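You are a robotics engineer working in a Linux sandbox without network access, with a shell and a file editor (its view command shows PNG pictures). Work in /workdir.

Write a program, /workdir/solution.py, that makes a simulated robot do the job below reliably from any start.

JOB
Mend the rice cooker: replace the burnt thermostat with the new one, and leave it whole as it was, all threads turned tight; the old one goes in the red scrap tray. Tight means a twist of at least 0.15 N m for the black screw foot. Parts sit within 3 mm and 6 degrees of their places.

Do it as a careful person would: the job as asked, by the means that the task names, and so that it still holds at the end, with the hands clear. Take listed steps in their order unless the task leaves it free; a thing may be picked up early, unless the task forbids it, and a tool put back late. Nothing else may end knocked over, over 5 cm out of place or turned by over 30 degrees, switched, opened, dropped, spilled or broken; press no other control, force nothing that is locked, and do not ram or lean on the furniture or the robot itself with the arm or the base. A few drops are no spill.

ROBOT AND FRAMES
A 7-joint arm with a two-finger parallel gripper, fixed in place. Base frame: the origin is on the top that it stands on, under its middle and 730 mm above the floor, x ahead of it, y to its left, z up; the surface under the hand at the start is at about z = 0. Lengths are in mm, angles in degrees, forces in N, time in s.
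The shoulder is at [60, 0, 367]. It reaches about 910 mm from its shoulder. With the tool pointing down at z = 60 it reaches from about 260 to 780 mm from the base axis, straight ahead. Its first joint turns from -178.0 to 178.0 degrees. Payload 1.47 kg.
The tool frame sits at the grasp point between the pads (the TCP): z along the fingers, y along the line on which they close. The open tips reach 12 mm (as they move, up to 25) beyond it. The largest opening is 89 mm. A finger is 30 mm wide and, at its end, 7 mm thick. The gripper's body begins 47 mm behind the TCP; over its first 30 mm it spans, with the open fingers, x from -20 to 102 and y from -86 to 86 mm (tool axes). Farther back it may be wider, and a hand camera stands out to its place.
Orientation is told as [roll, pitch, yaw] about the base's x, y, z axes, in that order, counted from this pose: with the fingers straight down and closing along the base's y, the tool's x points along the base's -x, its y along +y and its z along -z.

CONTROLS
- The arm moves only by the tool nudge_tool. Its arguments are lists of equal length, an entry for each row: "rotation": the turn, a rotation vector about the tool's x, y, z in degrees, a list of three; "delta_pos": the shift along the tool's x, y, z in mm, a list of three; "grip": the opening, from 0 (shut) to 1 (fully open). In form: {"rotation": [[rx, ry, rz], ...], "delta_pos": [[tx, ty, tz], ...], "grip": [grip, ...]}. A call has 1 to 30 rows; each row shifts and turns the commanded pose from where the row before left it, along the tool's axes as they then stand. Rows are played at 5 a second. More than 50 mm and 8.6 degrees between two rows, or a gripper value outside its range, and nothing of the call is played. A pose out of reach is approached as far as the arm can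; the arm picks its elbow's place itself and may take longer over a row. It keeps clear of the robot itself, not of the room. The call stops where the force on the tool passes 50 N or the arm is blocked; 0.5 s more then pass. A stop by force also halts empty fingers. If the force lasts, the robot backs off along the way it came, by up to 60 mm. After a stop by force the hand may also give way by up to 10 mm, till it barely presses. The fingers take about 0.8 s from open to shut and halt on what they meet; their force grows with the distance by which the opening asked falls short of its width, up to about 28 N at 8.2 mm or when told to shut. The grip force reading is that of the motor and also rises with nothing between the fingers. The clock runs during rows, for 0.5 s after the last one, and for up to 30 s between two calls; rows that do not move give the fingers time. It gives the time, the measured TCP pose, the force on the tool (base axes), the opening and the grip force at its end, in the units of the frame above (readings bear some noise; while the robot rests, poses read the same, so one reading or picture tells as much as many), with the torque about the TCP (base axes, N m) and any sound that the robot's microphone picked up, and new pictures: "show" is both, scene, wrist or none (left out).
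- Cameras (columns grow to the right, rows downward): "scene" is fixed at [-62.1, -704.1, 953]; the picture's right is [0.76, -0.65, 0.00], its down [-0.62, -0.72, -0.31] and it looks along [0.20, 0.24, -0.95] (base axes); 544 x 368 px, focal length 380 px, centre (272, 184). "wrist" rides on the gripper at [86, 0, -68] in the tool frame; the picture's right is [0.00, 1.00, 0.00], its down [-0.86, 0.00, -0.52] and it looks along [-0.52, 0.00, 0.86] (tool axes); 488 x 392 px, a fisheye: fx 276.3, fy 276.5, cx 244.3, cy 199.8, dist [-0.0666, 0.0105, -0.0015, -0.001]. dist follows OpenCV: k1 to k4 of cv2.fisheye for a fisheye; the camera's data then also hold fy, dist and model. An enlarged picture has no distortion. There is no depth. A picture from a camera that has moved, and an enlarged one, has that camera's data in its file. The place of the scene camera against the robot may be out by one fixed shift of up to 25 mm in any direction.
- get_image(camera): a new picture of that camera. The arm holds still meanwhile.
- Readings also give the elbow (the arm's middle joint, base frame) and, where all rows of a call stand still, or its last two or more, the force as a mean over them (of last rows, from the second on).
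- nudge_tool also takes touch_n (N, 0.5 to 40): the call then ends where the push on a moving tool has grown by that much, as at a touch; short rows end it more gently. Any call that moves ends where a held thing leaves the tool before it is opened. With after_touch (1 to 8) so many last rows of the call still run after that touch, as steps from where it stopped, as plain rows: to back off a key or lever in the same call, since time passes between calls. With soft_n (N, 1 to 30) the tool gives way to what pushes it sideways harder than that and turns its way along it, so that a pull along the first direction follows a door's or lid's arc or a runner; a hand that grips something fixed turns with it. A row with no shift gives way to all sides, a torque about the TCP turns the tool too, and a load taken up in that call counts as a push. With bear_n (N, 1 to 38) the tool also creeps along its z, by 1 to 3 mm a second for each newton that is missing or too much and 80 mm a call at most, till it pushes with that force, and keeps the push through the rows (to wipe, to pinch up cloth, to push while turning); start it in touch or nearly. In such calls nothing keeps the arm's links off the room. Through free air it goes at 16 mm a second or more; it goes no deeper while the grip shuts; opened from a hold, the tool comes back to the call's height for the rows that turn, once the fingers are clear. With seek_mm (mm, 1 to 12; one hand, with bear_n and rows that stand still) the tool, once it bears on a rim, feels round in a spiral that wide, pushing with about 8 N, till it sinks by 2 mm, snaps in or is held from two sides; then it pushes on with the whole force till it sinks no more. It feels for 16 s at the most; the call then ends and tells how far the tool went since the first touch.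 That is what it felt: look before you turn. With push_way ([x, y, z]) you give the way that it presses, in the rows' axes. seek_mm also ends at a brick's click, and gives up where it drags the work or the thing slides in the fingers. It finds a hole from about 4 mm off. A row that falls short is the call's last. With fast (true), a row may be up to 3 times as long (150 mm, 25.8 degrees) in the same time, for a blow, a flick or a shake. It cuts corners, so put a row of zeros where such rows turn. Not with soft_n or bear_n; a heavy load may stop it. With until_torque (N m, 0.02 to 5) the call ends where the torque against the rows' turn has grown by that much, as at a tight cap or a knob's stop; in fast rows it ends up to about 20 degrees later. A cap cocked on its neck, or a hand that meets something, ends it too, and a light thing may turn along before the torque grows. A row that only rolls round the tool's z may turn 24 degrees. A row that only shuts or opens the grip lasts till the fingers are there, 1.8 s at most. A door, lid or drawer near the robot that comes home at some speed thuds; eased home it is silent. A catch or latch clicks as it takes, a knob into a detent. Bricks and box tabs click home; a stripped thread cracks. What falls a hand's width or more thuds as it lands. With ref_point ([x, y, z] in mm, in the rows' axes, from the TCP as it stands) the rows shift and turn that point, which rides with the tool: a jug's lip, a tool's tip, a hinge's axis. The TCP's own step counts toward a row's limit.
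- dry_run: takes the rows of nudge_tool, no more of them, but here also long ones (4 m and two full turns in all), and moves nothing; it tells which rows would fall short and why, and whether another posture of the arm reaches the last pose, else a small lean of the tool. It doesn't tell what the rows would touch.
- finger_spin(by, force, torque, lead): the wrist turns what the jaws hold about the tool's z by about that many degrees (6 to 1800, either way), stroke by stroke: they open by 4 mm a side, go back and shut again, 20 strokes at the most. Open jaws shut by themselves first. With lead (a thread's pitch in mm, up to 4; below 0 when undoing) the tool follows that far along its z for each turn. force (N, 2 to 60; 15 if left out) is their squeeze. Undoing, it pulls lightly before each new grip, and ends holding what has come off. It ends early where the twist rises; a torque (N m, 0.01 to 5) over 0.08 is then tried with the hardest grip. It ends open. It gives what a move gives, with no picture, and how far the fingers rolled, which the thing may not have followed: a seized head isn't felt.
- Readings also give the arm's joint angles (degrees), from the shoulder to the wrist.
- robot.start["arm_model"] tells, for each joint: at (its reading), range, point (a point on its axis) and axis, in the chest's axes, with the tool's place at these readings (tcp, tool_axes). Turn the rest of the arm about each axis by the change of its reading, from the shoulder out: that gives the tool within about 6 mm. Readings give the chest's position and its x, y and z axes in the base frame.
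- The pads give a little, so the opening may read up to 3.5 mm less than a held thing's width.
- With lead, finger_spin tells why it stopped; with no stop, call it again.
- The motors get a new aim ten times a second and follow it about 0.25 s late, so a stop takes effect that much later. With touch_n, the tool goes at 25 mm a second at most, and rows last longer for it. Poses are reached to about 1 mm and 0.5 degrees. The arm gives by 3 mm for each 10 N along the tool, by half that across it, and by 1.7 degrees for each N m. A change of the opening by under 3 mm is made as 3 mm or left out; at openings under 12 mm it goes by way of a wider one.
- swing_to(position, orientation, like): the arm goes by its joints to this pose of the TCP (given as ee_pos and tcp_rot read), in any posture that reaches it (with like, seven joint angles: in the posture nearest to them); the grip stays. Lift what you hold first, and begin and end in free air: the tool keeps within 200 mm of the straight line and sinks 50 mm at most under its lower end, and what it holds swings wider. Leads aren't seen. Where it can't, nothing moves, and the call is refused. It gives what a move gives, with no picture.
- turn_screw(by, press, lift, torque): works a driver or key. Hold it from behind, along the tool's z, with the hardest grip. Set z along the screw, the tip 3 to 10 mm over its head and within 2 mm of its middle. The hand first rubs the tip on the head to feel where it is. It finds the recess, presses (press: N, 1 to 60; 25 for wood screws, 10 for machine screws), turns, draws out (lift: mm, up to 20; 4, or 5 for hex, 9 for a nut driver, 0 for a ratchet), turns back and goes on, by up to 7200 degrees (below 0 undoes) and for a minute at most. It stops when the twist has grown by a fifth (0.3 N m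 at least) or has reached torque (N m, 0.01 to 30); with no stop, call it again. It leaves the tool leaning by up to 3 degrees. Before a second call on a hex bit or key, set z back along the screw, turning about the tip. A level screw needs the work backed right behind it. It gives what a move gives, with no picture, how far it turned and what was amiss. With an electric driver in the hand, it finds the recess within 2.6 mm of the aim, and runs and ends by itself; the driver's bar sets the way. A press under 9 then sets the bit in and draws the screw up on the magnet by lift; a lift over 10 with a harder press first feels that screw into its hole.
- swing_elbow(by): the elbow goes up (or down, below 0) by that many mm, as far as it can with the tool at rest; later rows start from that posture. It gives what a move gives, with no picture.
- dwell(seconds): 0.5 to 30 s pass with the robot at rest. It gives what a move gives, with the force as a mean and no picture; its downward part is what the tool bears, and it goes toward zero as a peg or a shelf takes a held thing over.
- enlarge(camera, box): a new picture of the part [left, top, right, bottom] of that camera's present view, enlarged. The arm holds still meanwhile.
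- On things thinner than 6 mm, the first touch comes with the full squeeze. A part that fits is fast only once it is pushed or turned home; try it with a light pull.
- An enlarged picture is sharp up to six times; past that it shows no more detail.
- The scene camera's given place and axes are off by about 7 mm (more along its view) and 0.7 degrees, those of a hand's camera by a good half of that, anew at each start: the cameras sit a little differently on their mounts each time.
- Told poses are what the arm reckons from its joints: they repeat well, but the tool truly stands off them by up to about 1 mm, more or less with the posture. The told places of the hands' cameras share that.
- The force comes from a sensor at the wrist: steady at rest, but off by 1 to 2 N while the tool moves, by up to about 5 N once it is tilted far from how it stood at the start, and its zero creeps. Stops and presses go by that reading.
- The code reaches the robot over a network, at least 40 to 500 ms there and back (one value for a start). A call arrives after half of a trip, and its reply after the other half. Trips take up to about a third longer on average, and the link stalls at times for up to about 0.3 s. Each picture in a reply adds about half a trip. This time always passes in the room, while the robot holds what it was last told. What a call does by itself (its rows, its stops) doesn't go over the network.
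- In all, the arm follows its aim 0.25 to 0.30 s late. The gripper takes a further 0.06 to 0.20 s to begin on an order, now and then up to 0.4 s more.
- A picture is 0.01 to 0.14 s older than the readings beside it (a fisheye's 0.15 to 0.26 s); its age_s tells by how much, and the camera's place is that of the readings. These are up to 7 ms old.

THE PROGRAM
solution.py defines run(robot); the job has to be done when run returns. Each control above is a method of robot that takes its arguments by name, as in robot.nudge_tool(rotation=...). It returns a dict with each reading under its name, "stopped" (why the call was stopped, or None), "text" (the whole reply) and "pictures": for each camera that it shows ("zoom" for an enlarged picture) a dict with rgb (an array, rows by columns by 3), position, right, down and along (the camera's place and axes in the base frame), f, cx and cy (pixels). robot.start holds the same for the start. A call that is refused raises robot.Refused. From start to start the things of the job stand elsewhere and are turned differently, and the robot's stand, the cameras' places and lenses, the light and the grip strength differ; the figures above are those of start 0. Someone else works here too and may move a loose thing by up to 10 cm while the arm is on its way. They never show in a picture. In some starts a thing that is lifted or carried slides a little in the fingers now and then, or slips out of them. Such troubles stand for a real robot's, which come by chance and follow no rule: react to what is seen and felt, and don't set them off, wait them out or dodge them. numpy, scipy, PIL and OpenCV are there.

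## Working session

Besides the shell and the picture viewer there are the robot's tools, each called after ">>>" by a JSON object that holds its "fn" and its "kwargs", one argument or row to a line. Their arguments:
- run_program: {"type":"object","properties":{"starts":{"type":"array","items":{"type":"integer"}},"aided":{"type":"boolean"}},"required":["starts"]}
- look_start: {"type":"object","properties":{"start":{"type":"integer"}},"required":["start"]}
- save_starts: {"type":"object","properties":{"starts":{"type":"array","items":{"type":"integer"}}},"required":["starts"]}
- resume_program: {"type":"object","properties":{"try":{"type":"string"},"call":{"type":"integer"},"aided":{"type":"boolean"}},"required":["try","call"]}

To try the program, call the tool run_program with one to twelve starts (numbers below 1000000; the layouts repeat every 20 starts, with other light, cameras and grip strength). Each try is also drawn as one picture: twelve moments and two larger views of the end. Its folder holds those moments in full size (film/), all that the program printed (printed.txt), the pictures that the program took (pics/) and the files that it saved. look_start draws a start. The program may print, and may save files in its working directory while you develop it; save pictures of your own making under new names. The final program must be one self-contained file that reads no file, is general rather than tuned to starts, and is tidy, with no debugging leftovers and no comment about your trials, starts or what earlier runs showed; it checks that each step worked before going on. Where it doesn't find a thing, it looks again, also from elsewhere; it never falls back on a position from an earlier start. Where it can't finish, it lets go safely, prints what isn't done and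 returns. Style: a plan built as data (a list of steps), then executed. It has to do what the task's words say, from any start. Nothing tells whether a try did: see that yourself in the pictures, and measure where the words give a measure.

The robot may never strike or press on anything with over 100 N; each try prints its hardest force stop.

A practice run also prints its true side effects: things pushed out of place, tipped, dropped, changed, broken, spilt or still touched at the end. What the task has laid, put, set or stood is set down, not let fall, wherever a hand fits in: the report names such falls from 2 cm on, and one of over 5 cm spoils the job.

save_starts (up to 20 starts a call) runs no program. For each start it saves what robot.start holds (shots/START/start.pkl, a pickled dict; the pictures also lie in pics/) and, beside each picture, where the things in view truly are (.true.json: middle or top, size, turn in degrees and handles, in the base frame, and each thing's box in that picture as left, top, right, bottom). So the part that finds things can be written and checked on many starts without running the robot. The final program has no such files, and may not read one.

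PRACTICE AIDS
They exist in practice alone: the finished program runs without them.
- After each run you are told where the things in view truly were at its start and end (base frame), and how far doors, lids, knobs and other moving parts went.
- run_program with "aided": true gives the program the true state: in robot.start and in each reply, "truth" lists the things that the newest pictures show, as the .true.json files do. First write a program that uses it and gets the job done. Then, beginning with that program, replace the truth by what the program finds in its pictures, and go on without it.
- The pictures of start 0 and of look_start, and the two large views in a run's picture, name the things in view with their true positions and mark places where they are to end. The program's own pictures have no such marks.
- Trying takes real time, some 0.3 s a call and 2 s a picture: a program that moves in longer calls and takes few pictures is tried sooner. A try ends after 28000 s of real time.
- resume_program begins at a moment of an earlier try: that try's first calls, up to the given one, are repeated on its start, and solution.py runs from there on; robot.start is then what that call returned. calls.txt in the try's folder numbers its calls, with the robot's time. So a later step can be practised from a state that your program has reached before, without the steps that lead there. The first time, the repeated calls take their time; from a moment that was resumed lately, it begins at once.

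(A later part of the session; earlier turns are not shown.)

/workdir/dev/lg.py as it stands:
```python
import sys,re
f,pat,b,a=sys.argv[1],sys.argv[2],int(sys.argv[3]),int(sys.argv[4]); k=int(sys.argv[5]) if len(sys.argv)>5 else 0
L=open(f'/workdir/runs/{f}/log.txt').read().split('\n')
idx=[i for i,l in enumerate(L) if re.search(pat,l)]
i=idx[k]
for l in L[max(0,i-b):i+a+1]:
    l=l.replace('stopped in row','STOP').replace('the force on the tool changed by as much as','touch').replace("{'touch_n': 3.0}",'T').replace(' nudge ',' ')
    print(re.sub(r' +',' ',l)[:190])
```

```bash
cd /workdir; python dev/lg.py 012_start2 '> insert' 3 110 5 | cut -c1-170
```

```text
 #581 n3 t786 p[325.7 -231.6 171.4] r[-0.1 0.0 -80.2] F[0.6 0.2 -0.6] Tz0.01 w26.6 g27.9 j3 -17 j7 -138 
 #582 enlarge [196, 222, 309, 334]
 HOLD foot #582 share 0.85 hold [0.33 0.05 27.05] change [0.04 0.05 -0.45] rot [0.0 0.5 0.0] world [325.65 -231.27 144.35] yaw -30.6 lean 0.5 TRUE [326.0, -231.0, 154.0] 
 > insert ['foot 1']
 #583 n2 t787 p[325.8 -231.6 152.1] r[-0.1 -0.1 -80.2] F[0.4 0.4 -0.4] Tz0.01 w26.6 g27.6 j3 -17 j7 -140 
 #584 n2 t788 p[327.2 -231.1 153.3] r[-0.1 0.0 -80.2] F[0.3 0.3 -0.4] Tz0.01 w26.6 g27.7 j3 -17 j7 -140 
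 #585 n13 t790 p[327.3 -231.3 147.9] r[-0.1 0.0 -80.2] F[0.5 0.1 -0.3] Tz0.01 w26.6 g27.8 j3 -17 j7 -140 T STOP 6: the force on the tool changed by as much a 
 #586 n3 t791 p[327.3 -231.3 147.9] r[-0.1 0.0 -80.2] F[0.4 0.3 -0.1] Tz0.01 w26.6 g28.0 j3 -17 j7 -140 
 #587 n9 t792 p[327.3 -231.3 147.9] r[-0.1 0.0 -80.2] F[0.4 0.2 0.0] Tz0.01 w26.6 g27.4 j3 -17 j7 -140 T STOP 1: the force on the tool changed by as much a 
 #588 n3 t793 p[327.3 -231.3 147.8] r[-0.1 0.0 -80.2] F[-0.4 0.9 2.4] Tz0.01 w26.6 g27.8 j3 -17 j7 -140 
 #589 n12 t797 p[327.3 -230.5 144.8] r[0.0 0.0 -3.3] F[-0.6 3.4 -1.4] Tz0.01 w26.6 g27.9 j3 -16 j7 143 {'until_torque': 0.1} 
 #590 n2 t798 p[327.3 -230.5 144.9] r[0.2 0.0 -3.3] F[-0.3 3.1 -1.5] Tz0.02 w26.6 g28.3 j3 -16 j7 142 
 #591 n3 t799 p[327.2 -230.5 144.9] r[0.3 0.0 -3.1] F[1.4 2.6 -7.6] Tz0.02 w26.6 g27.8 j3 -16 j7 142 
 #592 n1 t800 p[327.2 -230.5 144.9] r[0.2 0.0 -3.0] F[-1.6 5.3 0.2] Tz0.03 w26.6 g27.8 j3 -16 j7 142 
 #593 n1 t802 p[327.3 -230.6 144.9] r[0.2 0.0 -3.0] F[0.3 0.8 -0.3] Tz0.01 w37.7 g0.0 j3 -16 j7 142 
 #594 n12 t805 p[327.2 -231.5 144.5] r[0.0 -0.1 -77.9] F[0.6 0.2 -0.3] Tz0.0 w37.7 g0.0 j3 -17 j7 -143 
 #595 n1 t806 p[327.0 -231.6 144.5] r[-0.1 -0.1 -77.9] F[0.1 0.1 -0.0] Tz0.02 w27.8 g27.8 j3 -17 j7 -143 
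 #596 n12 t810 p[328.3 -230.4 143.5] r[0.1 -0.1 -3.8] F[1.0 2.6 0.1] Tz0.01 w27.8 g27.6 j3 -18 j7 143 {'until_torque': 0.1} 
 #597 n1 t810 p[327.8 -231.5 143.5] r[0.1 -0.1 -3.9] F[0.7 1.1 -0.1] Tz0.0 w37.7 g0.0 j3 -18 j7 143 
 #598 n12 t814 p[327.5 -231.4 143.3] r[0.2 0.0 -77.7] F[0.6 0.2 -0.3] Tz0.01 w37.7 g0.0 j3 -18 j7 -144 
 #599 n1 t815 p[327.0 -231.4 143.5] r[0.2 0.0 -77.8] F[-0.5 -0.1 0.1] Tz0.0 w27.8 g27.9 j3 -18 j7 -143 
 #600 n12 t818 p[328.2 -230.2 142.5] r[0.1 -0.1 -4.7] F[1.7 3.5 0.2] Tz0.02 w27.8 g28.3 j3 -19 j7 144 {'until_torque': 0.1} 
 #601 n1 t819 p[327.9 -231.4 142.5] r[0.1 -0.1 -4.7] F[0.8 1.0 -0.1] Tz0.01 w37.7 g0.0 j3 -19 j7 143 
 #602 n12 t822 p[327.8 -232.1 142.4] r[-0.1 0.0 -77.9] F[0.7 0.3 -0.1] Tz0.0 w37.7 g0.1 j3 -18 j7 -143 
 #603 n1 t823 p[327.4 -231.7 142.5] r[-0.2 -0.1 -78.1] F[-0.2 -0.8 0.5] Tz0.0 w26.6 g27.6 j3 -18 j7 -143 
 #604 n12 t828 p[328.4 -230.3 141.5] r[0.2 -0.2 -3.7] F[2.9 3.8 1.5] Tz0.02 w26.6 g27.2 j3 -21 j7 142 {'until_torque': 0.1} 
 #605 n1 t829 p[328.4 -230.3 141.4] r[0.1 -0.2 -3.9] F[0.5 0.4 -0.1] Tz0.0 w37.7 g0.0 j3 -21 j7 143 
 #606 n12 t832 p[327.3 -231.5 141.1] r[0.0 -0.1 -77.8] F[0.7 0.3 -0.1] Tz0.0 w37.7 g0.0 j3 -18 j7 -143 
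 #607 n1 t833 p[327.2 -231.5 141.1] r[0.0 -0.1 -77.9] F[0.5 0.3 0.1] Tz0.01 w28.1 g27.8 j3 -18 j7 -143 
 #608 n12 t836 p[328.1 -230.4 140.1] r[0.1 -0.2 -4.3] F[0.9 4.5 2.8] Tz0.01 w28.1 g27.6 j3 -22 j7 143 {'until_torque': 0.1} 
 #609 n1 t838 p[328.1 -230.3 140.1] r[0.0 -0.2 -4.6] F[0.5 0.4 -0.1] Tz0.01 w38.1 g0.0 j3 -22 j7 143 
 #610 n12 t841 p[327.4 -231.2 139.7] r[0.1 0.0 -77.5] F[0.7 0.4 -0.2] Tz0.0 w38.1 g0.2 j3 -18 j7 -144 
 #611 n1 t842 p[327.1 -231.2 139.6] r[0.1 0.0 -78.1] F[0.1 0.3 0.0] Tz0.01 w27.8 g28.0 j3 -18 j7 -143 
 #612 n12 t845 p[327.7 -230.3 138.9] r[0.2 0.0 -4.1] F[1.0 2.9 0.2] Tz0.02 w27.8 g27.9 j3 -22 j7 142 {'until_torque': 0.1} 
 #613 n1 t846 p[327.3 -231.5 139.0] r[-0.1 0.0 -4.2] F[0.7 1.1 -0.1] Tz0.01 w38.5 g0.0 j3 -23 j7 143 
 #614 n12 t849 p[327.4 -231.2 138.9] r[0.1 0.0 -78.2] F[0.5 0.3 -0.1] Tz0.0 w38.5 g0.0 j3 -18 j7 -143 
 #615 n1 t851 p[327.1 -231.4 138.9] r[0.1 0.0 -78.3] F[-0.2 -0.1 0.1] Tz0.0 w26.6 g28.1 j3 -18 j7 -143 
 #616 n12 t855 p[327.7 -230.3 137.7] r[0.0 -0.1 -4.8] F[-0.3 3.1 2.9] Tz0.01 w26.3 g28.0 j3 -24 j7 143 {'until_torque': 0.1} 
 #617 n1 t856 p[327.8 -230.3 137.7] r[-0.1 -0.1 -4.9] F[0.6 0.5 -0.1] Tz0.01 w37.7 g0.0 j3 -24 j7 143 
 #618 n12 t860 p[327.8 -231.2 137.2] r[0.1 -0.1 -78.0] F[0.6 0.3 0.0] Tz0.0 w38.1 g0.1 j3 -18 j7 -144 
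 #619 n1 t861 p[327.0 -231.4 137.2] r[0.0 -0.1 -78.2] F[-0.4 -0.1 0.2] Tz0.02 w28.1 g27.9 j3 -18 j7 -143 
 #620 n12 t862 p[326.2 -231.1 137.2] r[0.0 0.0 -127.7] F[-0.4 0.2 0.4] Tz0.03 w28.1 g27.8 j3 -19 j7 -94 {'until_torque': 0.1} STOP 4: the torque grew by the amount asked;
 > tighten []
 #621 n1 t863 p[326.1 -231.0 137.2] r[0.0 0.0 -131.2] F[0.2 0.5 0.0] Tz0.02 w28.1 g28.0 j3 -19 j7 -90 
 #622 n1 t864 p[326.0 -231.0 137.2] r[0.0 0.0 -135.0] F[0.3 0.6 -0.1] Tz0.02 w28.1 g28.4 j3 -19 j7 -86 
 #623 n1 t864 p[326.0 -230.9 137.2] r[0.0 0.0 -138.2] F[0.4 0.6 -0.1] Tz0.02 w28.1 g28.1 j3 -19 j7 -83 
 #624 n1 t865 p[325.9 -230.8 137.2] r[0.0 0.0 -141.9] F[0.4 0.5 -0.1] Tz0.04 w28.1 g28.0 j3 -19 j7 -80 
 #625 n1 t866 p[325.9 -230.9 137.2] r[0.0 0.0 -141.9] F[0.7 0.4 -0.1] Tz0.01 w38.1 g0.0 j3 -19 j7 -80 
 #626 n3 t868 p[326.1 -230.7 137.2] r[0.0 0.0 -78.4] F[0.4 0.4 -0.2] Tz0.01 w38.1 g0.1 j3 -18 j7 -143 
 #627 n1 t869 p[326.8 -230.8 137.3] r[0.1 -0.1 -78.2] F[2.1 0.7 -0.2] Tz0.03 w26.6 g27.9 j3 -18 j7 -143 
 #628 n12 t870 p[326.4 -230.8 137.3] r[0.0 0.0 -122.8] F[1.3 0.3 -0.2] Tz0.01 w26.6 g27.9 j3 -19 j7 -99 {'until_torque': 0.1} STOP 4: the torque grew by the amount asked;
 > tighten []
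 #629 n1 t871 p[326.4 -230.8 137.3] r[-0.2 0.0 -126.5] F[0.5 0.4 0.6] Tz0.04 w26.6 g27.9 j3 -19 j7 -95 
 #630 n1 t872 p[326.4 -230.8 137.3] r[-0.3 0.1 -130.0] F[0.8 0.2 0.0] Tz0.05 w26.6 g28.0 j3 -19 j7 -92 
 #631 n1 t872 p[326.4 -230.8 137.3] r[-0.3 0.1 -133.4] F[1.1 -0.1 -0.2] Tz0.07 w26.6 g28.0 j3 -19 j7 -88 
 #632 n1 t873 p[326.3 -230.7 137.3] r[-0.1 0.0 -137.1] F[1.1 -0.3 -0.3] Tz0.03 w26.6 g27.9 j3 -19 j7 -84 
 #633 n1 t874 p[326.3 -230.6 137.2] r[-0.1 0.0 -137.1] F[0.7 0.1 -0.3] Tz0.01 w38.1 g0.0 j3 -19 j7 -84 
 #634 n3 t876 p[326.4 -230.6 137.2] r[-0.1 0.0 -78.4] F[0.6 0.3 -0.2] Tz0.01 w38.1 g0.0 j3 -18 j7 -143 
 #635 n1 t877 p[326.8 -230.5 137.3] r[-0.1 -0.1 -78.4] F[1.4 0.6 -0.2] Tz0.03 w27.4 g27.9 j3 -18 j7 -143 
 #636 n12 t878 p[326.7 -230.4 137.2] r[-0.1 0.0 -120.0] F[1.4 0.2 -0.2] Tz-0.01 w27.4 g28.0 j3 -18 j7 -101 {'until_torque': 0.1} STOP 3: the torque grew by the amount ask
 > tighten []
 #637 n1 t879 p[326.7 -230.4 137.2] r[-0.2 0.0 -123.3] F[1.3 -0.1 -0.2] Tz0.05 w27.4 g28.0 j3 -19 j7 -98 
 #638 n1 t880 p[326.7 -230.4 137.2] r[-0.3 0.0 -126.9] F[0.9 0.4 -0.2] Tz0.04 w27.4 g27.8 j3 -19 j7 -94 
 #639 n1 t880 p[326.7 -230.4 137.2] r[-0.3 0.0 -130.5] F[0.2 0.8 0.4] Tz0.05 w27.4 g28.3 j3 -19 j7 -91 
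 #640 n1 t881 p[326.7 -230.4 137.2] r[-0.3 0.0 -133.9] F[0.6 0.3 -0.1] Tz0.07 w27.4 g27.8 j3 -19 j7 -88 
 #641 n1 t882 p[326.6 -230.4 137.1] r[-0.3 0.0 -133.9] F[0.5 0.4 -0.0] Tz0.01 w38.5 g0.0 j3 -19 j7 -88 
 #642 n3 t883 p[326.7 -230.4 137.1] r[-0.3 0.0 -78.5] F[0.7 0.4 -0.2] Tz0.01 w38.5 g0.0 j3 -18 j7 -142 
 #643 n1 t884 p[326.9 -230.5 137.3] r[-0.2 0.0 -78.6] F[1.0 0.3 -0.1] Tz0.03 w28.1 g27.7 j3 -18 j7 -142 
 #644 n12 t886 p[326.7 -230.4 137.2] r[-0.2 0.0 -115.0] F[0.7 0.5 0.0] Tz0.02 w28.1 g28.5 j3 -18 j7 -106 {'until_torque': 0.1} STOP 3: the torque grew by the amount asked
 > tighten []
 #645 n1 t886 p[326.7 -230.4 137.2] r[-0.2 0.0 -118.3] F[0.8 -0.1 0.1] Tz0.08 w28.1 g28.1 j3 -18 j7 -103 
 #646 n1 t887 p[326.7 -230.4 137.2] r[-0.1 0.0 -121.6] F[0.0 0.2 -0.3] Tz0.16 w28.1 g27.6 j3 -18 j7 -100 
 #647 n1 t888 p[326.7 -230.3 137.2] r[0.0 0.0 -125.1] F[0.0 0.7 0.7] Tz0.21 w28.1 g28.6 j3 -19 j7 -96 
 #648 n1 t889 p[327.0 -230.2 137.2] r[0.0 0.0 -128.6] F[0.6 0.3 -0.2] Tz0.25 w28.1 g28.1 j3 -19 j7 -93 
 #649 n1 t890 p[327.0 -230.1 137.2] r[0.0 0.0 -132.3] F[0.6 0.5 0.0] Tz0.19 w27.8 g27.9 j3 -19 j7 -89 
 #650 n1 t890 p[327.1 -230.1 137.2] r[0.0 0.0 -135.8] F[0.5 0.4 0.1] Tz0.19 w27.4 g28.3 j3 -19 j7 -86 
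 #651 n1 t891 p[327.1 -230.1 137.2] r[0.0 0.0 -139.1] F[0.5 0.3 0.1] Tz0.17 w26.6 g28.2 j3 -19 j7 -82 
 #652 n1 t892 p[327.2 -230.0 137.2] r[0.0 0.0 -142.7] F[0.7 0.4 -0.1] Tz0.22 w26.6 g27.4 j3 -19 j7 -79 
 #653 n1 t893 p[327.3 -229.9 137.2] r[0.0 0.0 -146.2] F[0.9 0.5 -0.3] Tz0.18 w26.3 g27.7 j3 -19 j7 -75 
 #654 n1 t894 p[327.3 -230.0 137.2] r[0.0 0.0 -149.4] F[3.2 1.1 -0.3] Tz0.26 w26.3 g27.6 j3 -19 j7 -72 
 #655 n1 t894 p[327.2 -230.1 137.2] r[0.0 0.1 -152.8] F[1.5 3.4 2.3] Tz0.3 w26.3 g27.9 j3 -19 j7 -69 
 #656 n1 t896 p[327.1 -230.5 137.3] r[0.0 0.1 -153.4] F[0.9 1.0 -0.2] Tz0.01 w37.7 g0.0 j3 -19 j7 -68 
 #657 n2 t897 p[326.1 -230.3 190.0] r[0.0 0.1 -153.4] F[0.6 0.5 -0.4] Tz0.02 w37.7 g0.1 j3 -19 j7 -64 
 #658 n3 t898 p[327.3 -230.9 190.0] r[0.0 0.1 -152.9] F[0.6 0.5 -0.2] Tz0.01 w37.7 g0.2 j3 -19 j7 -64 
 #659 enlarge [91, 138, 333, 380]
 COOKER [266.94 -229.48 89.00] yaw -1.8 lean 0.0 shares [1.0, 0.23]
 #660 enlarge [202, 164, 300, 262]
 SEE in_cooker foot #660 share 0.83 red 0.10 ok [326.98 -230.11 111.85] yaw -1.8 lean 0.0 TRUE [327.0, -230.0, 122.0] z0 112.0 yaw 4.0 tilt 0
 SEATED True [0.03 1.21 -0.15] yaw 0.0 lean 0.0
 > screw_on ['foot 2']
 #661 n5 t900 p[238.7 -176.6 190.0] r[0.0 0.0 -160.0] F[0.1 0.7 -0.2] Tz0.01 w37.7 g0.0 j3 -17 j7 -55 
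 #662 enlarge [204, 45, 482, 324]
 COOKER [266.25 -230.80 89.00] yaw -1.7 lean 0.0 shares [1.0, 0.23]
 #663 enlarge [203, 165, 301, 263]
 SEE in_cooker foot #663 share 0.16 red 0.13 NO [237.69 -177.77 111.70] yaw -1.7 lean 0.0 TRUE [327.0, -230.0, 122.0] z0 112.0 yaw 4.0 tilt 0
 #664 n1 t901 p[238.8 -176.8 190.1] r[0.0 0.0 -160.0] F[0.7 0.4 -0.2] Tz0.01 w37.7 g0.0 j3 -17 j7 -55 
 #665 n5 t903 p[416.6 -90.3 179.4] r[-0.1 -0.1 -179.7] F[0.6 0.3 -0.1] Tz0.01 w37.7 g0.0 j3 1 j7 -15 
 #666 n5 t905 p[416.9 -90.2 87.6] r[-0.1 0.0 -179.7] F[0.8 0.5 -0.4] Tz0.02 w37.7 g0.1 j3 0 j7 -15 
 #667 enlarge [193, 146, 308, 260]
 SEE sight foot #667 share 0.88 red 0.15 ok [416.65 -90.29 0.00] yaw -169.7 lean 0.0 TRUE [417.0, -90.0, 10.0] z0 0.0 yaw 31.0 tilt 0
 > pick ['foot 2']
 #668 n1 t906 p[417.0 -90.2 87.8] r[-0.1 0.0 -179.7] F[0.6 0.5 -0.0] Tz0.02 w37.7 g0.0 j3 0 j7 -15 
 #669 n3 t907 p[416.4 -89.9 46.3] r[-0.1 0.0 -179.7] F[0.7 0.4 -0.1] Tz0.02 w37.7 g0.1 j3 0 j7 -15 
 #670 n2 t908 p[416.8 -91.2 46.4] r[-0.1 0.0 -179.7] F[0.6 0.4 -0.2] Tz0.02 w37.7 g0.0 j3 0 j7 -15 
 #671 n2 t909 p[417.0 -90.2 46.3] r[-0.1 0.0 -179.7] F[0.6 0.4 -0.2] Tz0.02 w37.7 g0.1 j3 0 j7 -15 
 #672 n5 t911 p[416.8 -90.1 27.5] r[0.3 -0.2 -179.7] F[0.6 0.5 0.0] Tz0.02 w37.7 g0.1 j3 -1 j7 -14 T 
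 #673 n1 t912 p[416.9 -90.1 27.6] r[0.3 -0.1 -179.7] F[0.6 0.5 0.2] Tz0.02 w27.4 g28.1 j3 -1 j7 -14 
 #674 n4 t913 p[415.8 -89.5 179.5] r[0.3 -0.2 -179.7] F[0.7 0.3 -0.4] Tz0.01 w27.4 g28.1 j3 -1 j7 -14 
 #675 n13 t917 p[237.3 -176.8 179.3] r[-0.3 -0.1 -81.6] F[0.6 0.5 -0.3] Tz0.01 w27.4 g27.5 j3 -29 j7 -126 
 #676 n3 t918 p[237.3 -176.3 172.6] r[0.1 -0.3 -81.8] F[0.7 0.4 -0.4] Tz0.01 w27.4 g27.8 j3 -29 j7 -126 
 #677 enlarge [197, 223, 309, 335]
 HOLD foot #677 share 0.89 hold [0.05 -0.28 27.57] change [0.24 -0.28 -0.03] rot [-0.1 0.5 0.0] world [237.09 -176.43 145.03] yaw -71.8 lean 0.3 TRUE [237.0, -177.0, 155.
 > insert ['foot 2']
 #678 n2 t919 p[237.6 -176.4 153.3] r[0.1 -0.3 -81.8] F[0.7 0.4 -0.3] Tz0.02 w27.4 g27.6 j3 -31 j7 -126 
```

```bash
cd /workdir; sed -n 70,104p runs/010_start0/solution.py; cut -c1-220 runs/010_start0/printed.txt | tail -75
```

```text
        rows.append((Rot.from_matrix(R.T@Ri).as_rotvec(degrees=True).tolist(),(R.T@(p-p0)/n).tolist())); R=Ri
    for i in range(0,n,30):
        c=rows[i:i+30]
        o=a.call('nudge_tool','goto',rotation=[x for x,y in c],delta_pos=[y for x,y in c],grip=[a.grip]*len(c),**k)
        if o['stopped']: break
    return o
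def spin(a,deg,dz,grip,per=24,**k):
    n=math.ceil(abs(deg)/per); a.grip=grip
    return a.call('nudge_tool','spin',rotation=[[0,0,deg/n]]*n,delta_pos=[[0,0,-dz/n]]*n,grip=[grip]*n,**k)
def tr(o,*names):
    for t in o.get('truth',[]):
        if any(n in t['name'] for n in names): print('      T',t['name'],t.get('centre'),t.get('yaw'),t.get('tilt'),t.get('foot_top_z'))
def run(robot):
    a = Arm(robot); a.grip=0.2
    def fy():
        o=robot.enlarge(camera='wrist',box=[200,200,290,290])
        return [(t['yaw'],t['centre'][2]) for t in o['truth'] if 'foot' in t['name'] and t['centre'][2]>100]
    def slow(step,n):
        for k in range(n):
            o=robot.nudge_tool(rotation=[[0,0,step]]+[[0,0,0]]*2,delta_pos=[[0,0,0]]*3,grip=[0]*3); a.last=o
            print('  yaw',o['tcp_rot'][2],'Tz',o['wrist_torque'][2],'w',o['grip_width'],fy(), o.get('heard'))
    print(fy())
    spin(a,-60,0,0.0); print(fy())
    slow(5,18)
    print('undo'); slow(-4,10)
    a.rel([0,0,0],grip=0.45)
    spin(a,-a.last['joint angles'][6],0,0.45)
    print(fy())
    o=a.call('finger_spin',by=360,force=20,torque=0.25,lead=1.0); print(o['text'][-300:]); print(o.keys()); print(fy())
    a.rel([0,0,0],grip=0.0); print(fy())
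    print('undo'); slow(-2,12)
[(92.0, 122.0)]
nudge_tool spin t 622.5 p [278.0, -379.9, 139.0] r [-0.2, 0.2, 32.3] F [1.6, 2.4, 1.0] T [-0.08, 0.0, 0.02] w 26.4 gf 28.0 stop 
[(146.0, 122.0)]
  yaw 27.3 Tz -0.02 w 26.4 [(141.0, 122.0)] None
  yaw 22.4 Tz -0.01 w 26.4 [(136.0, 122.0)] None
  yaw 17.2 Tz 0.0 w 26.4 [(131.0, 122.0)] None
  yaw 12.4 Tz -0.02 w 26.8 [(126.0, 122.0)] None
  yaw 7.1 Tz 0.02 w 26.4 [(121.0, 122.0)] None
  yaw 2.1 Tz 0.03 w 26.8 [(115.0, 122.0)] None
  yaw -2.9 Tz -0.02 w 26.8 [(110.0, 122.0)] None
  yaw -8.0 Tz -0.02 w 26.8 [(105.0, 122.0)] None
  yaw -12.9 Tz -0.07 w 26.8 [(100.0, 122.0)] None
  yaw -17.6 Tz 0.22 w 26.4 [(96.0, 122.0)] None
  yaw -22.5 Tz 0.2 w 26.4 [(91.0, 122.0)] None
  yaw -27.3 Tz 0.45 w 26.4 [(87.0, 122.0)] None
  yaw -32.1 Tz 0.53 w 26.4 [(84.0, 122.0)] None
  yaw -37.4 Tz 0.39 w 27.2 [(82.0, 122.0)] None
  yaw -42.4 Tz 0.28 w 27.6 [(82.0, 122.0)] None
  yaw -47.5 Tz 0.41 w 27.9 [(82.0, 122.0)] None
  yaw -52.7 Tz 0.33 w 27.9 [(82.0, 122.0)] None
  yaw -57.6 Tz 0.15 w 27.9 [(82.0, 122.0)] None
undo
  yaw -54.4 Tz -0.34 w 27.9 [(82.0, 122.0)] None
  yaw -50.4 Tz -0.26 w 27.9 [(82.0, 122.0)] None
  yaw -46.2 Tz -0.2 w 27.9 [(82.0, 122.0)] None
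  yaw -42.0 Tz -0.05 w 27.6 [(82.0, 122.0)] None
  yaw -38.0 Tz -0.04 w 27.2 [(82.0, 122.0)] None
  yaw -33.9 Tz 0.03 w 26.4 [(82.0, 122.0)] None
  yaw -30.5 Tz -0.38 w 26.8 [(82.0, 122.0)] None
  yaw -26.5 Tz -0.24 w 26.8 [(85.0, 122.0)] None
  yaw -22.6 Tz -0.24 w 26.8 [(89.0, 122.0)] None
  yaw -18.5 Tz -0.12 w 26.8 [(93.0, 122.0)] None
nudge_tool  t 666.1 p [277.6, -380.5, 138.1] r [-0.1, -0.2, -18.4] F [0.2, 0.3, -0.1] T [-0.05, 0.04, -0.01] w 39.5 gf 0.0 stop 
nudge_tool spin t 667.8 p [276.8, -380.5, 138.5] r [-0.1, 0.2, 82.8] F [0.1, 0.2, -0.2] T [-0.05, 0.03, 0.0] w 39.5 gf 0.0 stop 
[(93.0, 122.0)]
finger_spin  t 680.2 p [277.2, -380.8, 138.5] r [-0.3, 0.2, 70.6] F [0.3, 0.2, -0.1] T [-0.04, 0.05, 0.0] w 41.6 gf 0.1 stop the twist at the wrist rose to the torque asked for
      | fingers rolled: 1.0
      | strokes: 2
1.6
gripper_force: 0.1
joint angles: [-3.1, 24.7, -55.7, 133.9, 35.4, 36.6, 23.6]
elbow: [206.9, -51.2, 620.9]
chest position: [0.1, 0.0, 367.0]
chest axes: [[1.0, 0.0, 0.0], [0.0, 1.0, 0.0], [0.0, 0.0, 1.0]]
fingers rolled: 1.0
strokes: 2
stopped: the twist at the wrist rose to the torque asked for
dict_keys(['stopped', 'text', 't', 'ee_pos', 'tcp_rot', 'ft_force', 'mean force', 'wrist_torque', 'grip_width', 'gripper_force', 'joint angles', 'elbow', 'chest position', 'chest axes', 'fingers rolled', 'strokes', 'trut
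[(92.0, 122.0)]
nudge_tool  t 682.2 p [277.2, -380.8, 138.5] r [-0.4, 0.2, 70.5] F [0.3, 0.0, 0.0] T [0.0, 0.04, -0.02] w 26.8 gf 28.0 stop 
[(92.0, 122.0)]
undo
  yaw 72.2 Tz -0.13 w 26.8 [(94.0, 122.0)] None
  yaw 74.0 Tz -0.04 w 26.8 [(96.0, 122.0)] None
  yaw 76.2 Tz -0.17 w 26.8 [(98.0, 122.0)] None
  yaw 78.2 Tz -0.16 w 26.8 [(100.0, 122.0)] None
  yaw 80.3 Tz -0.1 w 26.8 [(102.0, 122.0)] None
  yaw 82.2 Tz -0.06 w 26.8 [(104.0, 122.0)] None
  yaw 84.2 Tz 0.05 w 26.8 [(106.0, 122.0)] None
  yaw 86.4 Tz -0.03 w 26.8 [(108.0, 122.0)] None
  yaw 88.3 Tz -0.02 w 26.8 [(110.0, 122.0)] None
  yaw 90.5 Tz -0.02 w 26.8 [(112.0, 122.0)] None
  yaw 92.5 Tz -0.01 w 26.8 [(114.0, 122.0)] None
  yaw 94.4 Tz 0.01 w 26.8 [(116.0, 122.0)] None
```

```bash
cd /workdir; for s in 2 11 15; do echo == $s; awk '/> screw_on/{p=1} p' runs/012_start$s/log.txt | grep -E "screw_on|tighten|until_torque.*stopped|SEE in_cooker|^ +#[0-9]+ nudge n1 .*g2[0-9]\.[0-9] .* $" | awk '/tighten/{printf "\n   T: "; t=1; next} /screw_on|SEE/{print ""; print substr($0,1,170); t=0; next} /until_torque/{t=0; printf "\n  stop j7 %s", $(NF-0); next} t{for(i=1;i<=NF;i++) if($i ~ /^Tz/) printf "%s/%s ", substr($i,3), substr($(i+1),2)}' | grep -v "^  stop" | grep -v '^$'; done
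```

```text
== 2
 > screw_on ['foot 1']
  SEE in_cooker foot #567 share 0.16 red 0.12 NO [327.13 -231.19 112.23] yaw -0.6 lean 0.0 TRUE [417.0, -90.0, 10.0] z0 0.0 yaw 31.0 tilt 0
   T: 0.02/28.1 0.02/28.1 0.02/28.1 0.04/28.1 0.03/26.6 
   T: 0.04/26.6 0.05/26.6 0.07/26.6 0.03/26.6 0.03/27.4 
   T: 0.05/27.4 0.04/27.4 0.05/27.4 0.07/27.4 0.03/28.1 
   T: 0.08/28.1 0.16/28.1 0.21/28.1 0.25/28.1 0.19/27.8 0.19/27.4 0.17/26.6 0.22/26.6 0.18/26.3 0.26/26.3 0.3/26.3 
  SEE in_cooker foot #660 share 0.83 red 0.10 ok [326.98 -230.11 111.85] yaw -1.8 lean 0.0 TRUE [327.0, -230.0, 122.0] z0 112.0 yaw 4.0 tilt 0
 > screw_on ['foot 2']
  SEE in_cooker foot #663 share 0.16 red 0.13 NO [237.69 -177.77 111.70] yaw -1.7 lean 0.0 TRUE [327.0, -230.0, 122.0] z0 112.0 yaw 4.0 tilt 0
   T: 0.04/27.8 0.04/27.8 0.04/27.8 0.03/27.8 0.03/28.1 
   T: 0.05/28.1 0.01/28.1 0.06/28.1 -0.03/28.1 -0.01/26.6 
   T: 0.04/26.3 0.02/26.3 0.03/26.3 0.05/26.3 0.01/28.1 
   T: 0.13/27.8 0.1/27.8 0.18/27.4 0.09/26.6 0.13/26.6 0.24/26.6 0.22/26.6 0.39/26.3 
  SEE in_cooker foot #754 share 0.94 red 0.09 ok [237.49 -177.70 112.97] yaw -1.7 lean 0.0 TRUE [237.0, -178.0, 122.0] z0 112.0 yaw 60.0 tilt 0
 > screw_on ['foot 3']
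  SEE in_cooker foot #757 share 0.24 red 0.12 NO [235.74 -281.94 112.22] yaw -1.6 lean 0.0 TRUE [237.0, -178.0, 122.0] z0 112.0 yaw 60.0 tilt 0
   T: 0.02/28.1 0.02/28.1 0.01/28.1 0.03/28.1 0.02/27.4 
   T: 0.54/26.6 0.58/26.6 
  SEE in_cooker foot #824 share 0.87 red 0.06 ok [237.18 -281.99 112.39] yaw -1.6 lean 0.0 TRUE [237.0, -282.0, 121.0] z0 112.0 yaw 120.0 tilt 0
== 11
 > screw_on ['foot 1']
  SEE in_cooker foot #595 share 0.20 red 0.06 NO [607.39 272.35 112.86] yaw 75.2 lean 0.0 TRUE [503.0, 394.0, 10.0] z0 0.0 yaw 60.0 tilt 0
   T: 0.07/26.7 0.07/26.7 0.08/26.7 0.07/26.7 0.07/26.7 0.07/26.7 0.07/26.7 0.03/26.4 
   T: 0.0/26.4 0.15/26.4 0.2/26.4 0.17/26.4 0.21/26.4 0.27/26.7 0.44/26.7 
  SEE in_cooker foot #671 share 0.90 red 0.01 ok [607.13 272.79 113.05] yaw 75.2 lean 0.0 TRUE [607.0, 272.0, 122.0] z0 112.0 yaw 117.0 tilt 0
 > screw_on ['foot 2']
  SEE in_cooker foot #674 share 0.34 red 0.02 NO [533.23 199.65 115.89] yaw 75.2 lean 0.0 TRUE [607.0, 272.0, 122.0] z0 112.0 yaw 117.0 tilt 0
   T: 0.05/26.7 0.09/26.7 0.01/26.7 0.08/26.7 0.18/26.7 0.15/26.4 0.1/26.4 0.2/26.4 0.26/26.4 0.35/26.4 
  SEE in_cooker foot #747 share 0.86 red 0.05 ok [534.09 198.72 112.47] yaw 75.2 lean 0.0 TRUE [534.0, 199.0, 122.0] z0 112.0 yaw 131.0 tilt 0
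 > screw_on ['foot 3']
  SEE in_cooker foot #750 share 0.24 red 0.07 NO [633.67 172.84 112.56] yaw 75.3 lean 0.0 TRUE [607.0, 272.0, 122.0] z0 112.0 yaw 117.0 tilt 0
   T: 0.06/27.3 0.03/27.3 0.08/27.3 0.1/27.3 0.08/27.3 0.08/27.3 0.08/27.3 0.09/27.3 0.11/27.3 0.08/27.3 0.09/27.3 0.08/27.3 0.04/27.6 
   T: 0.08/27.6 0.04/27.6 0.16/27.6 0.17/27.6 0.15/27.3 0.11/27.3 0.19/26.7 0.18/26.7 0.22/26.4 0.2/26.4 0.19/26.4 0.2/26.4 0.18/26.7 
   T: 0.41/26.4 0.51/26.7 
  SEE in_cooker foot #846 share 0.87 red 0.04 ok [633.83 172.40 113.39] yaw 75.2 lean 0.0 TRUE [634.0, 172.0, 121.0] z0 112.0 yaw 69.0 tilt 0
== 15
 > screw_on ['foot 1']
  SEE in_cooker foot #598 share 0.22 red 0.15 NO [431.20 327.84 112.27] yaw 90.0 lean 0.0 TRUE [549.0, 107.0, 10.0] z0 0.0 yaw 42.0 tilt 0
   T: 0.03/26.8 0.03/26.8 0.04/26.8 0.04/26.8 0.01/26.8 
   T: 0.26/26.5 0.44/26.8 
  SEE in_cooker foot #671 share 0.72 red 0.09 ok [430.81 327.04 111.40] yaw 89.1 lean 0.0 TRUE [430.0, 327.0, 122.0] z0 112.0 yaw -122.0 tilt 0
 > screw_on ['foot 2']
  SEE in_cooker foot #674 share 0.17 red 0.13 NO [378.29 238.51 111.92] yaw 89.1 lean 0.0 TRUE [430.0, 327.0, 122.0] z0 112.0 yaw -122.0 tilt 0
!! screw_on foot 2: the fingers didn't close on it
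 > screw_on ['foot 2']
  SEE in_cooker foot #708 share 0.15 red 0.11 NO [378.23 238.18 112.37] yaw 89.1 lean 0.0 TRUE [430.0, 327.0, 122.0] z0 112.0 yaw -122.0 tilt 0
  SEE in_cooker foot #711 share 0.17 red 0.12 NO [378.24 238.14 112.41] yaw 89.1 lean 0.0 TRUE [430.0, 327.0, 122.0] z0 112.0 yaw -122.0 tilt 0
   T: 0.01/28.0 0.02/28.0 0.02/28.0 0.03/28.0 -0.03/28.0 
   T: 0.02/28.0 0.03/28.0 0.02/28.0 0.02/28.0 0.01/28.0 
   T: 0.02/27.2 0.07/27.2 0.07/27.2 0.16/26.8 0.17/26.8 0.17/26.5 0.16/26.5 0.19/26.5 0.27/26.5 0.54/26.5 
  SEE in_cooker foot #805 share 0.87 red 0.09 ok [378.16 238.10 112.89] yaw 89.1 lean 0.0 TRUE [378.0, 237.0, 121.0] z0 112.0 yaw -101.0 tilt 0
 > screw_on ['foot 3']
  SEE in_cooker foot #808 share 0.24 red 0.14 NO [481.83 236.22 111.99] yaw 89.1 lean 0.0 TRUE [378.0, 237.0, 121.0] z0 112.0 yaw -101.0 tilt 0
!! screw_on foot 3: it can't be made out from close by
 > screw_on ['foot 3']
  SEE in_cooker foot #1150 share 0.28 red 0.02 NO [482.19 236.00 111.96] yaw 89.1 lean 0.0 TRUE [378.0, 237.0, 121.0] z0 112.0 yaw -101.0 tilt 0
!! screw_on foot 3: it is nowhere to be seen
 > screw_on ['foot 3']
  SEE in_cooker foot #1246 share 0.19 red 0.07 NO [481.89 235.85 112.44] yaw 89.1 lean 0.0 TRUE [378.0, 237.0, 121.0] z0 112.0 yaw -101.0 tilt 0
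!! screw_on foot 3: the fingers didn't close on it
 > screw_on ['foot 3']
  SEE in_cooker foot #1287 share 0.17 red 0.05 NO [481.94 236.14 112.16] yaw 89.1 lean 0.0 TRUE [461.0, 197.0, 122.0] z0 112.0 yaw -150.0 tilt 0
  SEE in_cooker foot #1290 share 0.18 red 0.06 NO [481.84 236.04 112.45] yaw 89.1 lean 0.0 TRUE [461.0, 197.0, 122.0] z0 112.0 yaw -150.0 tilt 0
!! screw_on foot 3: it is nowhere to be seen
 > screw_on ['foot 3']
  SEE in_cooker foot #1377 share 0.22 red 0.02 NO [482.22 236.14 112.25] yaw 89.1 lean 0.0 TRUE [461.0, 197.0, 122.0] z0 112.0 yaw -150.0 tilt 0
  SEE in_cooker foot #1380 share 0.28 red 0.02 NO [482.00 236.02 112.00] yaw 89.1 lean 0.0 TRUE [461.0, 197.0, 122.0] z0 112.0 yaw -150.0 tilt 0
!! screw_on foot 3: it is nowhere to be seen
 > screw_on ['foot 3']
  SEE in_cooker foot #1468 share 0.19 red 0.09 NO [481.94 236.35 111.88] yaw 89.1 lean 0.0 TRUE [461.0, 197.0, 122.0] z0 112.0 yaw -150.0 tilt 0
  SEE in_cooker foot #1471 share 0.21 red 0.10 NO [481.97 236.12 111.85] yaw 89.1 lean 0.0 TRUE [461.0, 197.0, 122.0] z0 112.0 yaw -150.0 tilt 0
!! screw_on foot 3: it is nowhere to be seen
 > screw_on ['foot 3']
  SEE in_cooker foot #1558 share 0.18 red -0.02 NO [482.24 236.32 111.88] yaw 89.2 lean 0.0 TRUE [461.0, 197.0, 122.0] z0 112.0 yaw -150.0 tilt 0
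  SEE in_cooker foot #1561 share 0.23 red 0.01 NO [482.04 236.14 112.19] yaw 89.1 lean 0.0 TRUE [461.0, 197.0, 122.0] z0 112.0 yaw -150.0 tilt 0
!! screw_on foot 3: it is nowhere to be seen
!! Not done: screw_on foot 3; scrap burnt thermostat
```

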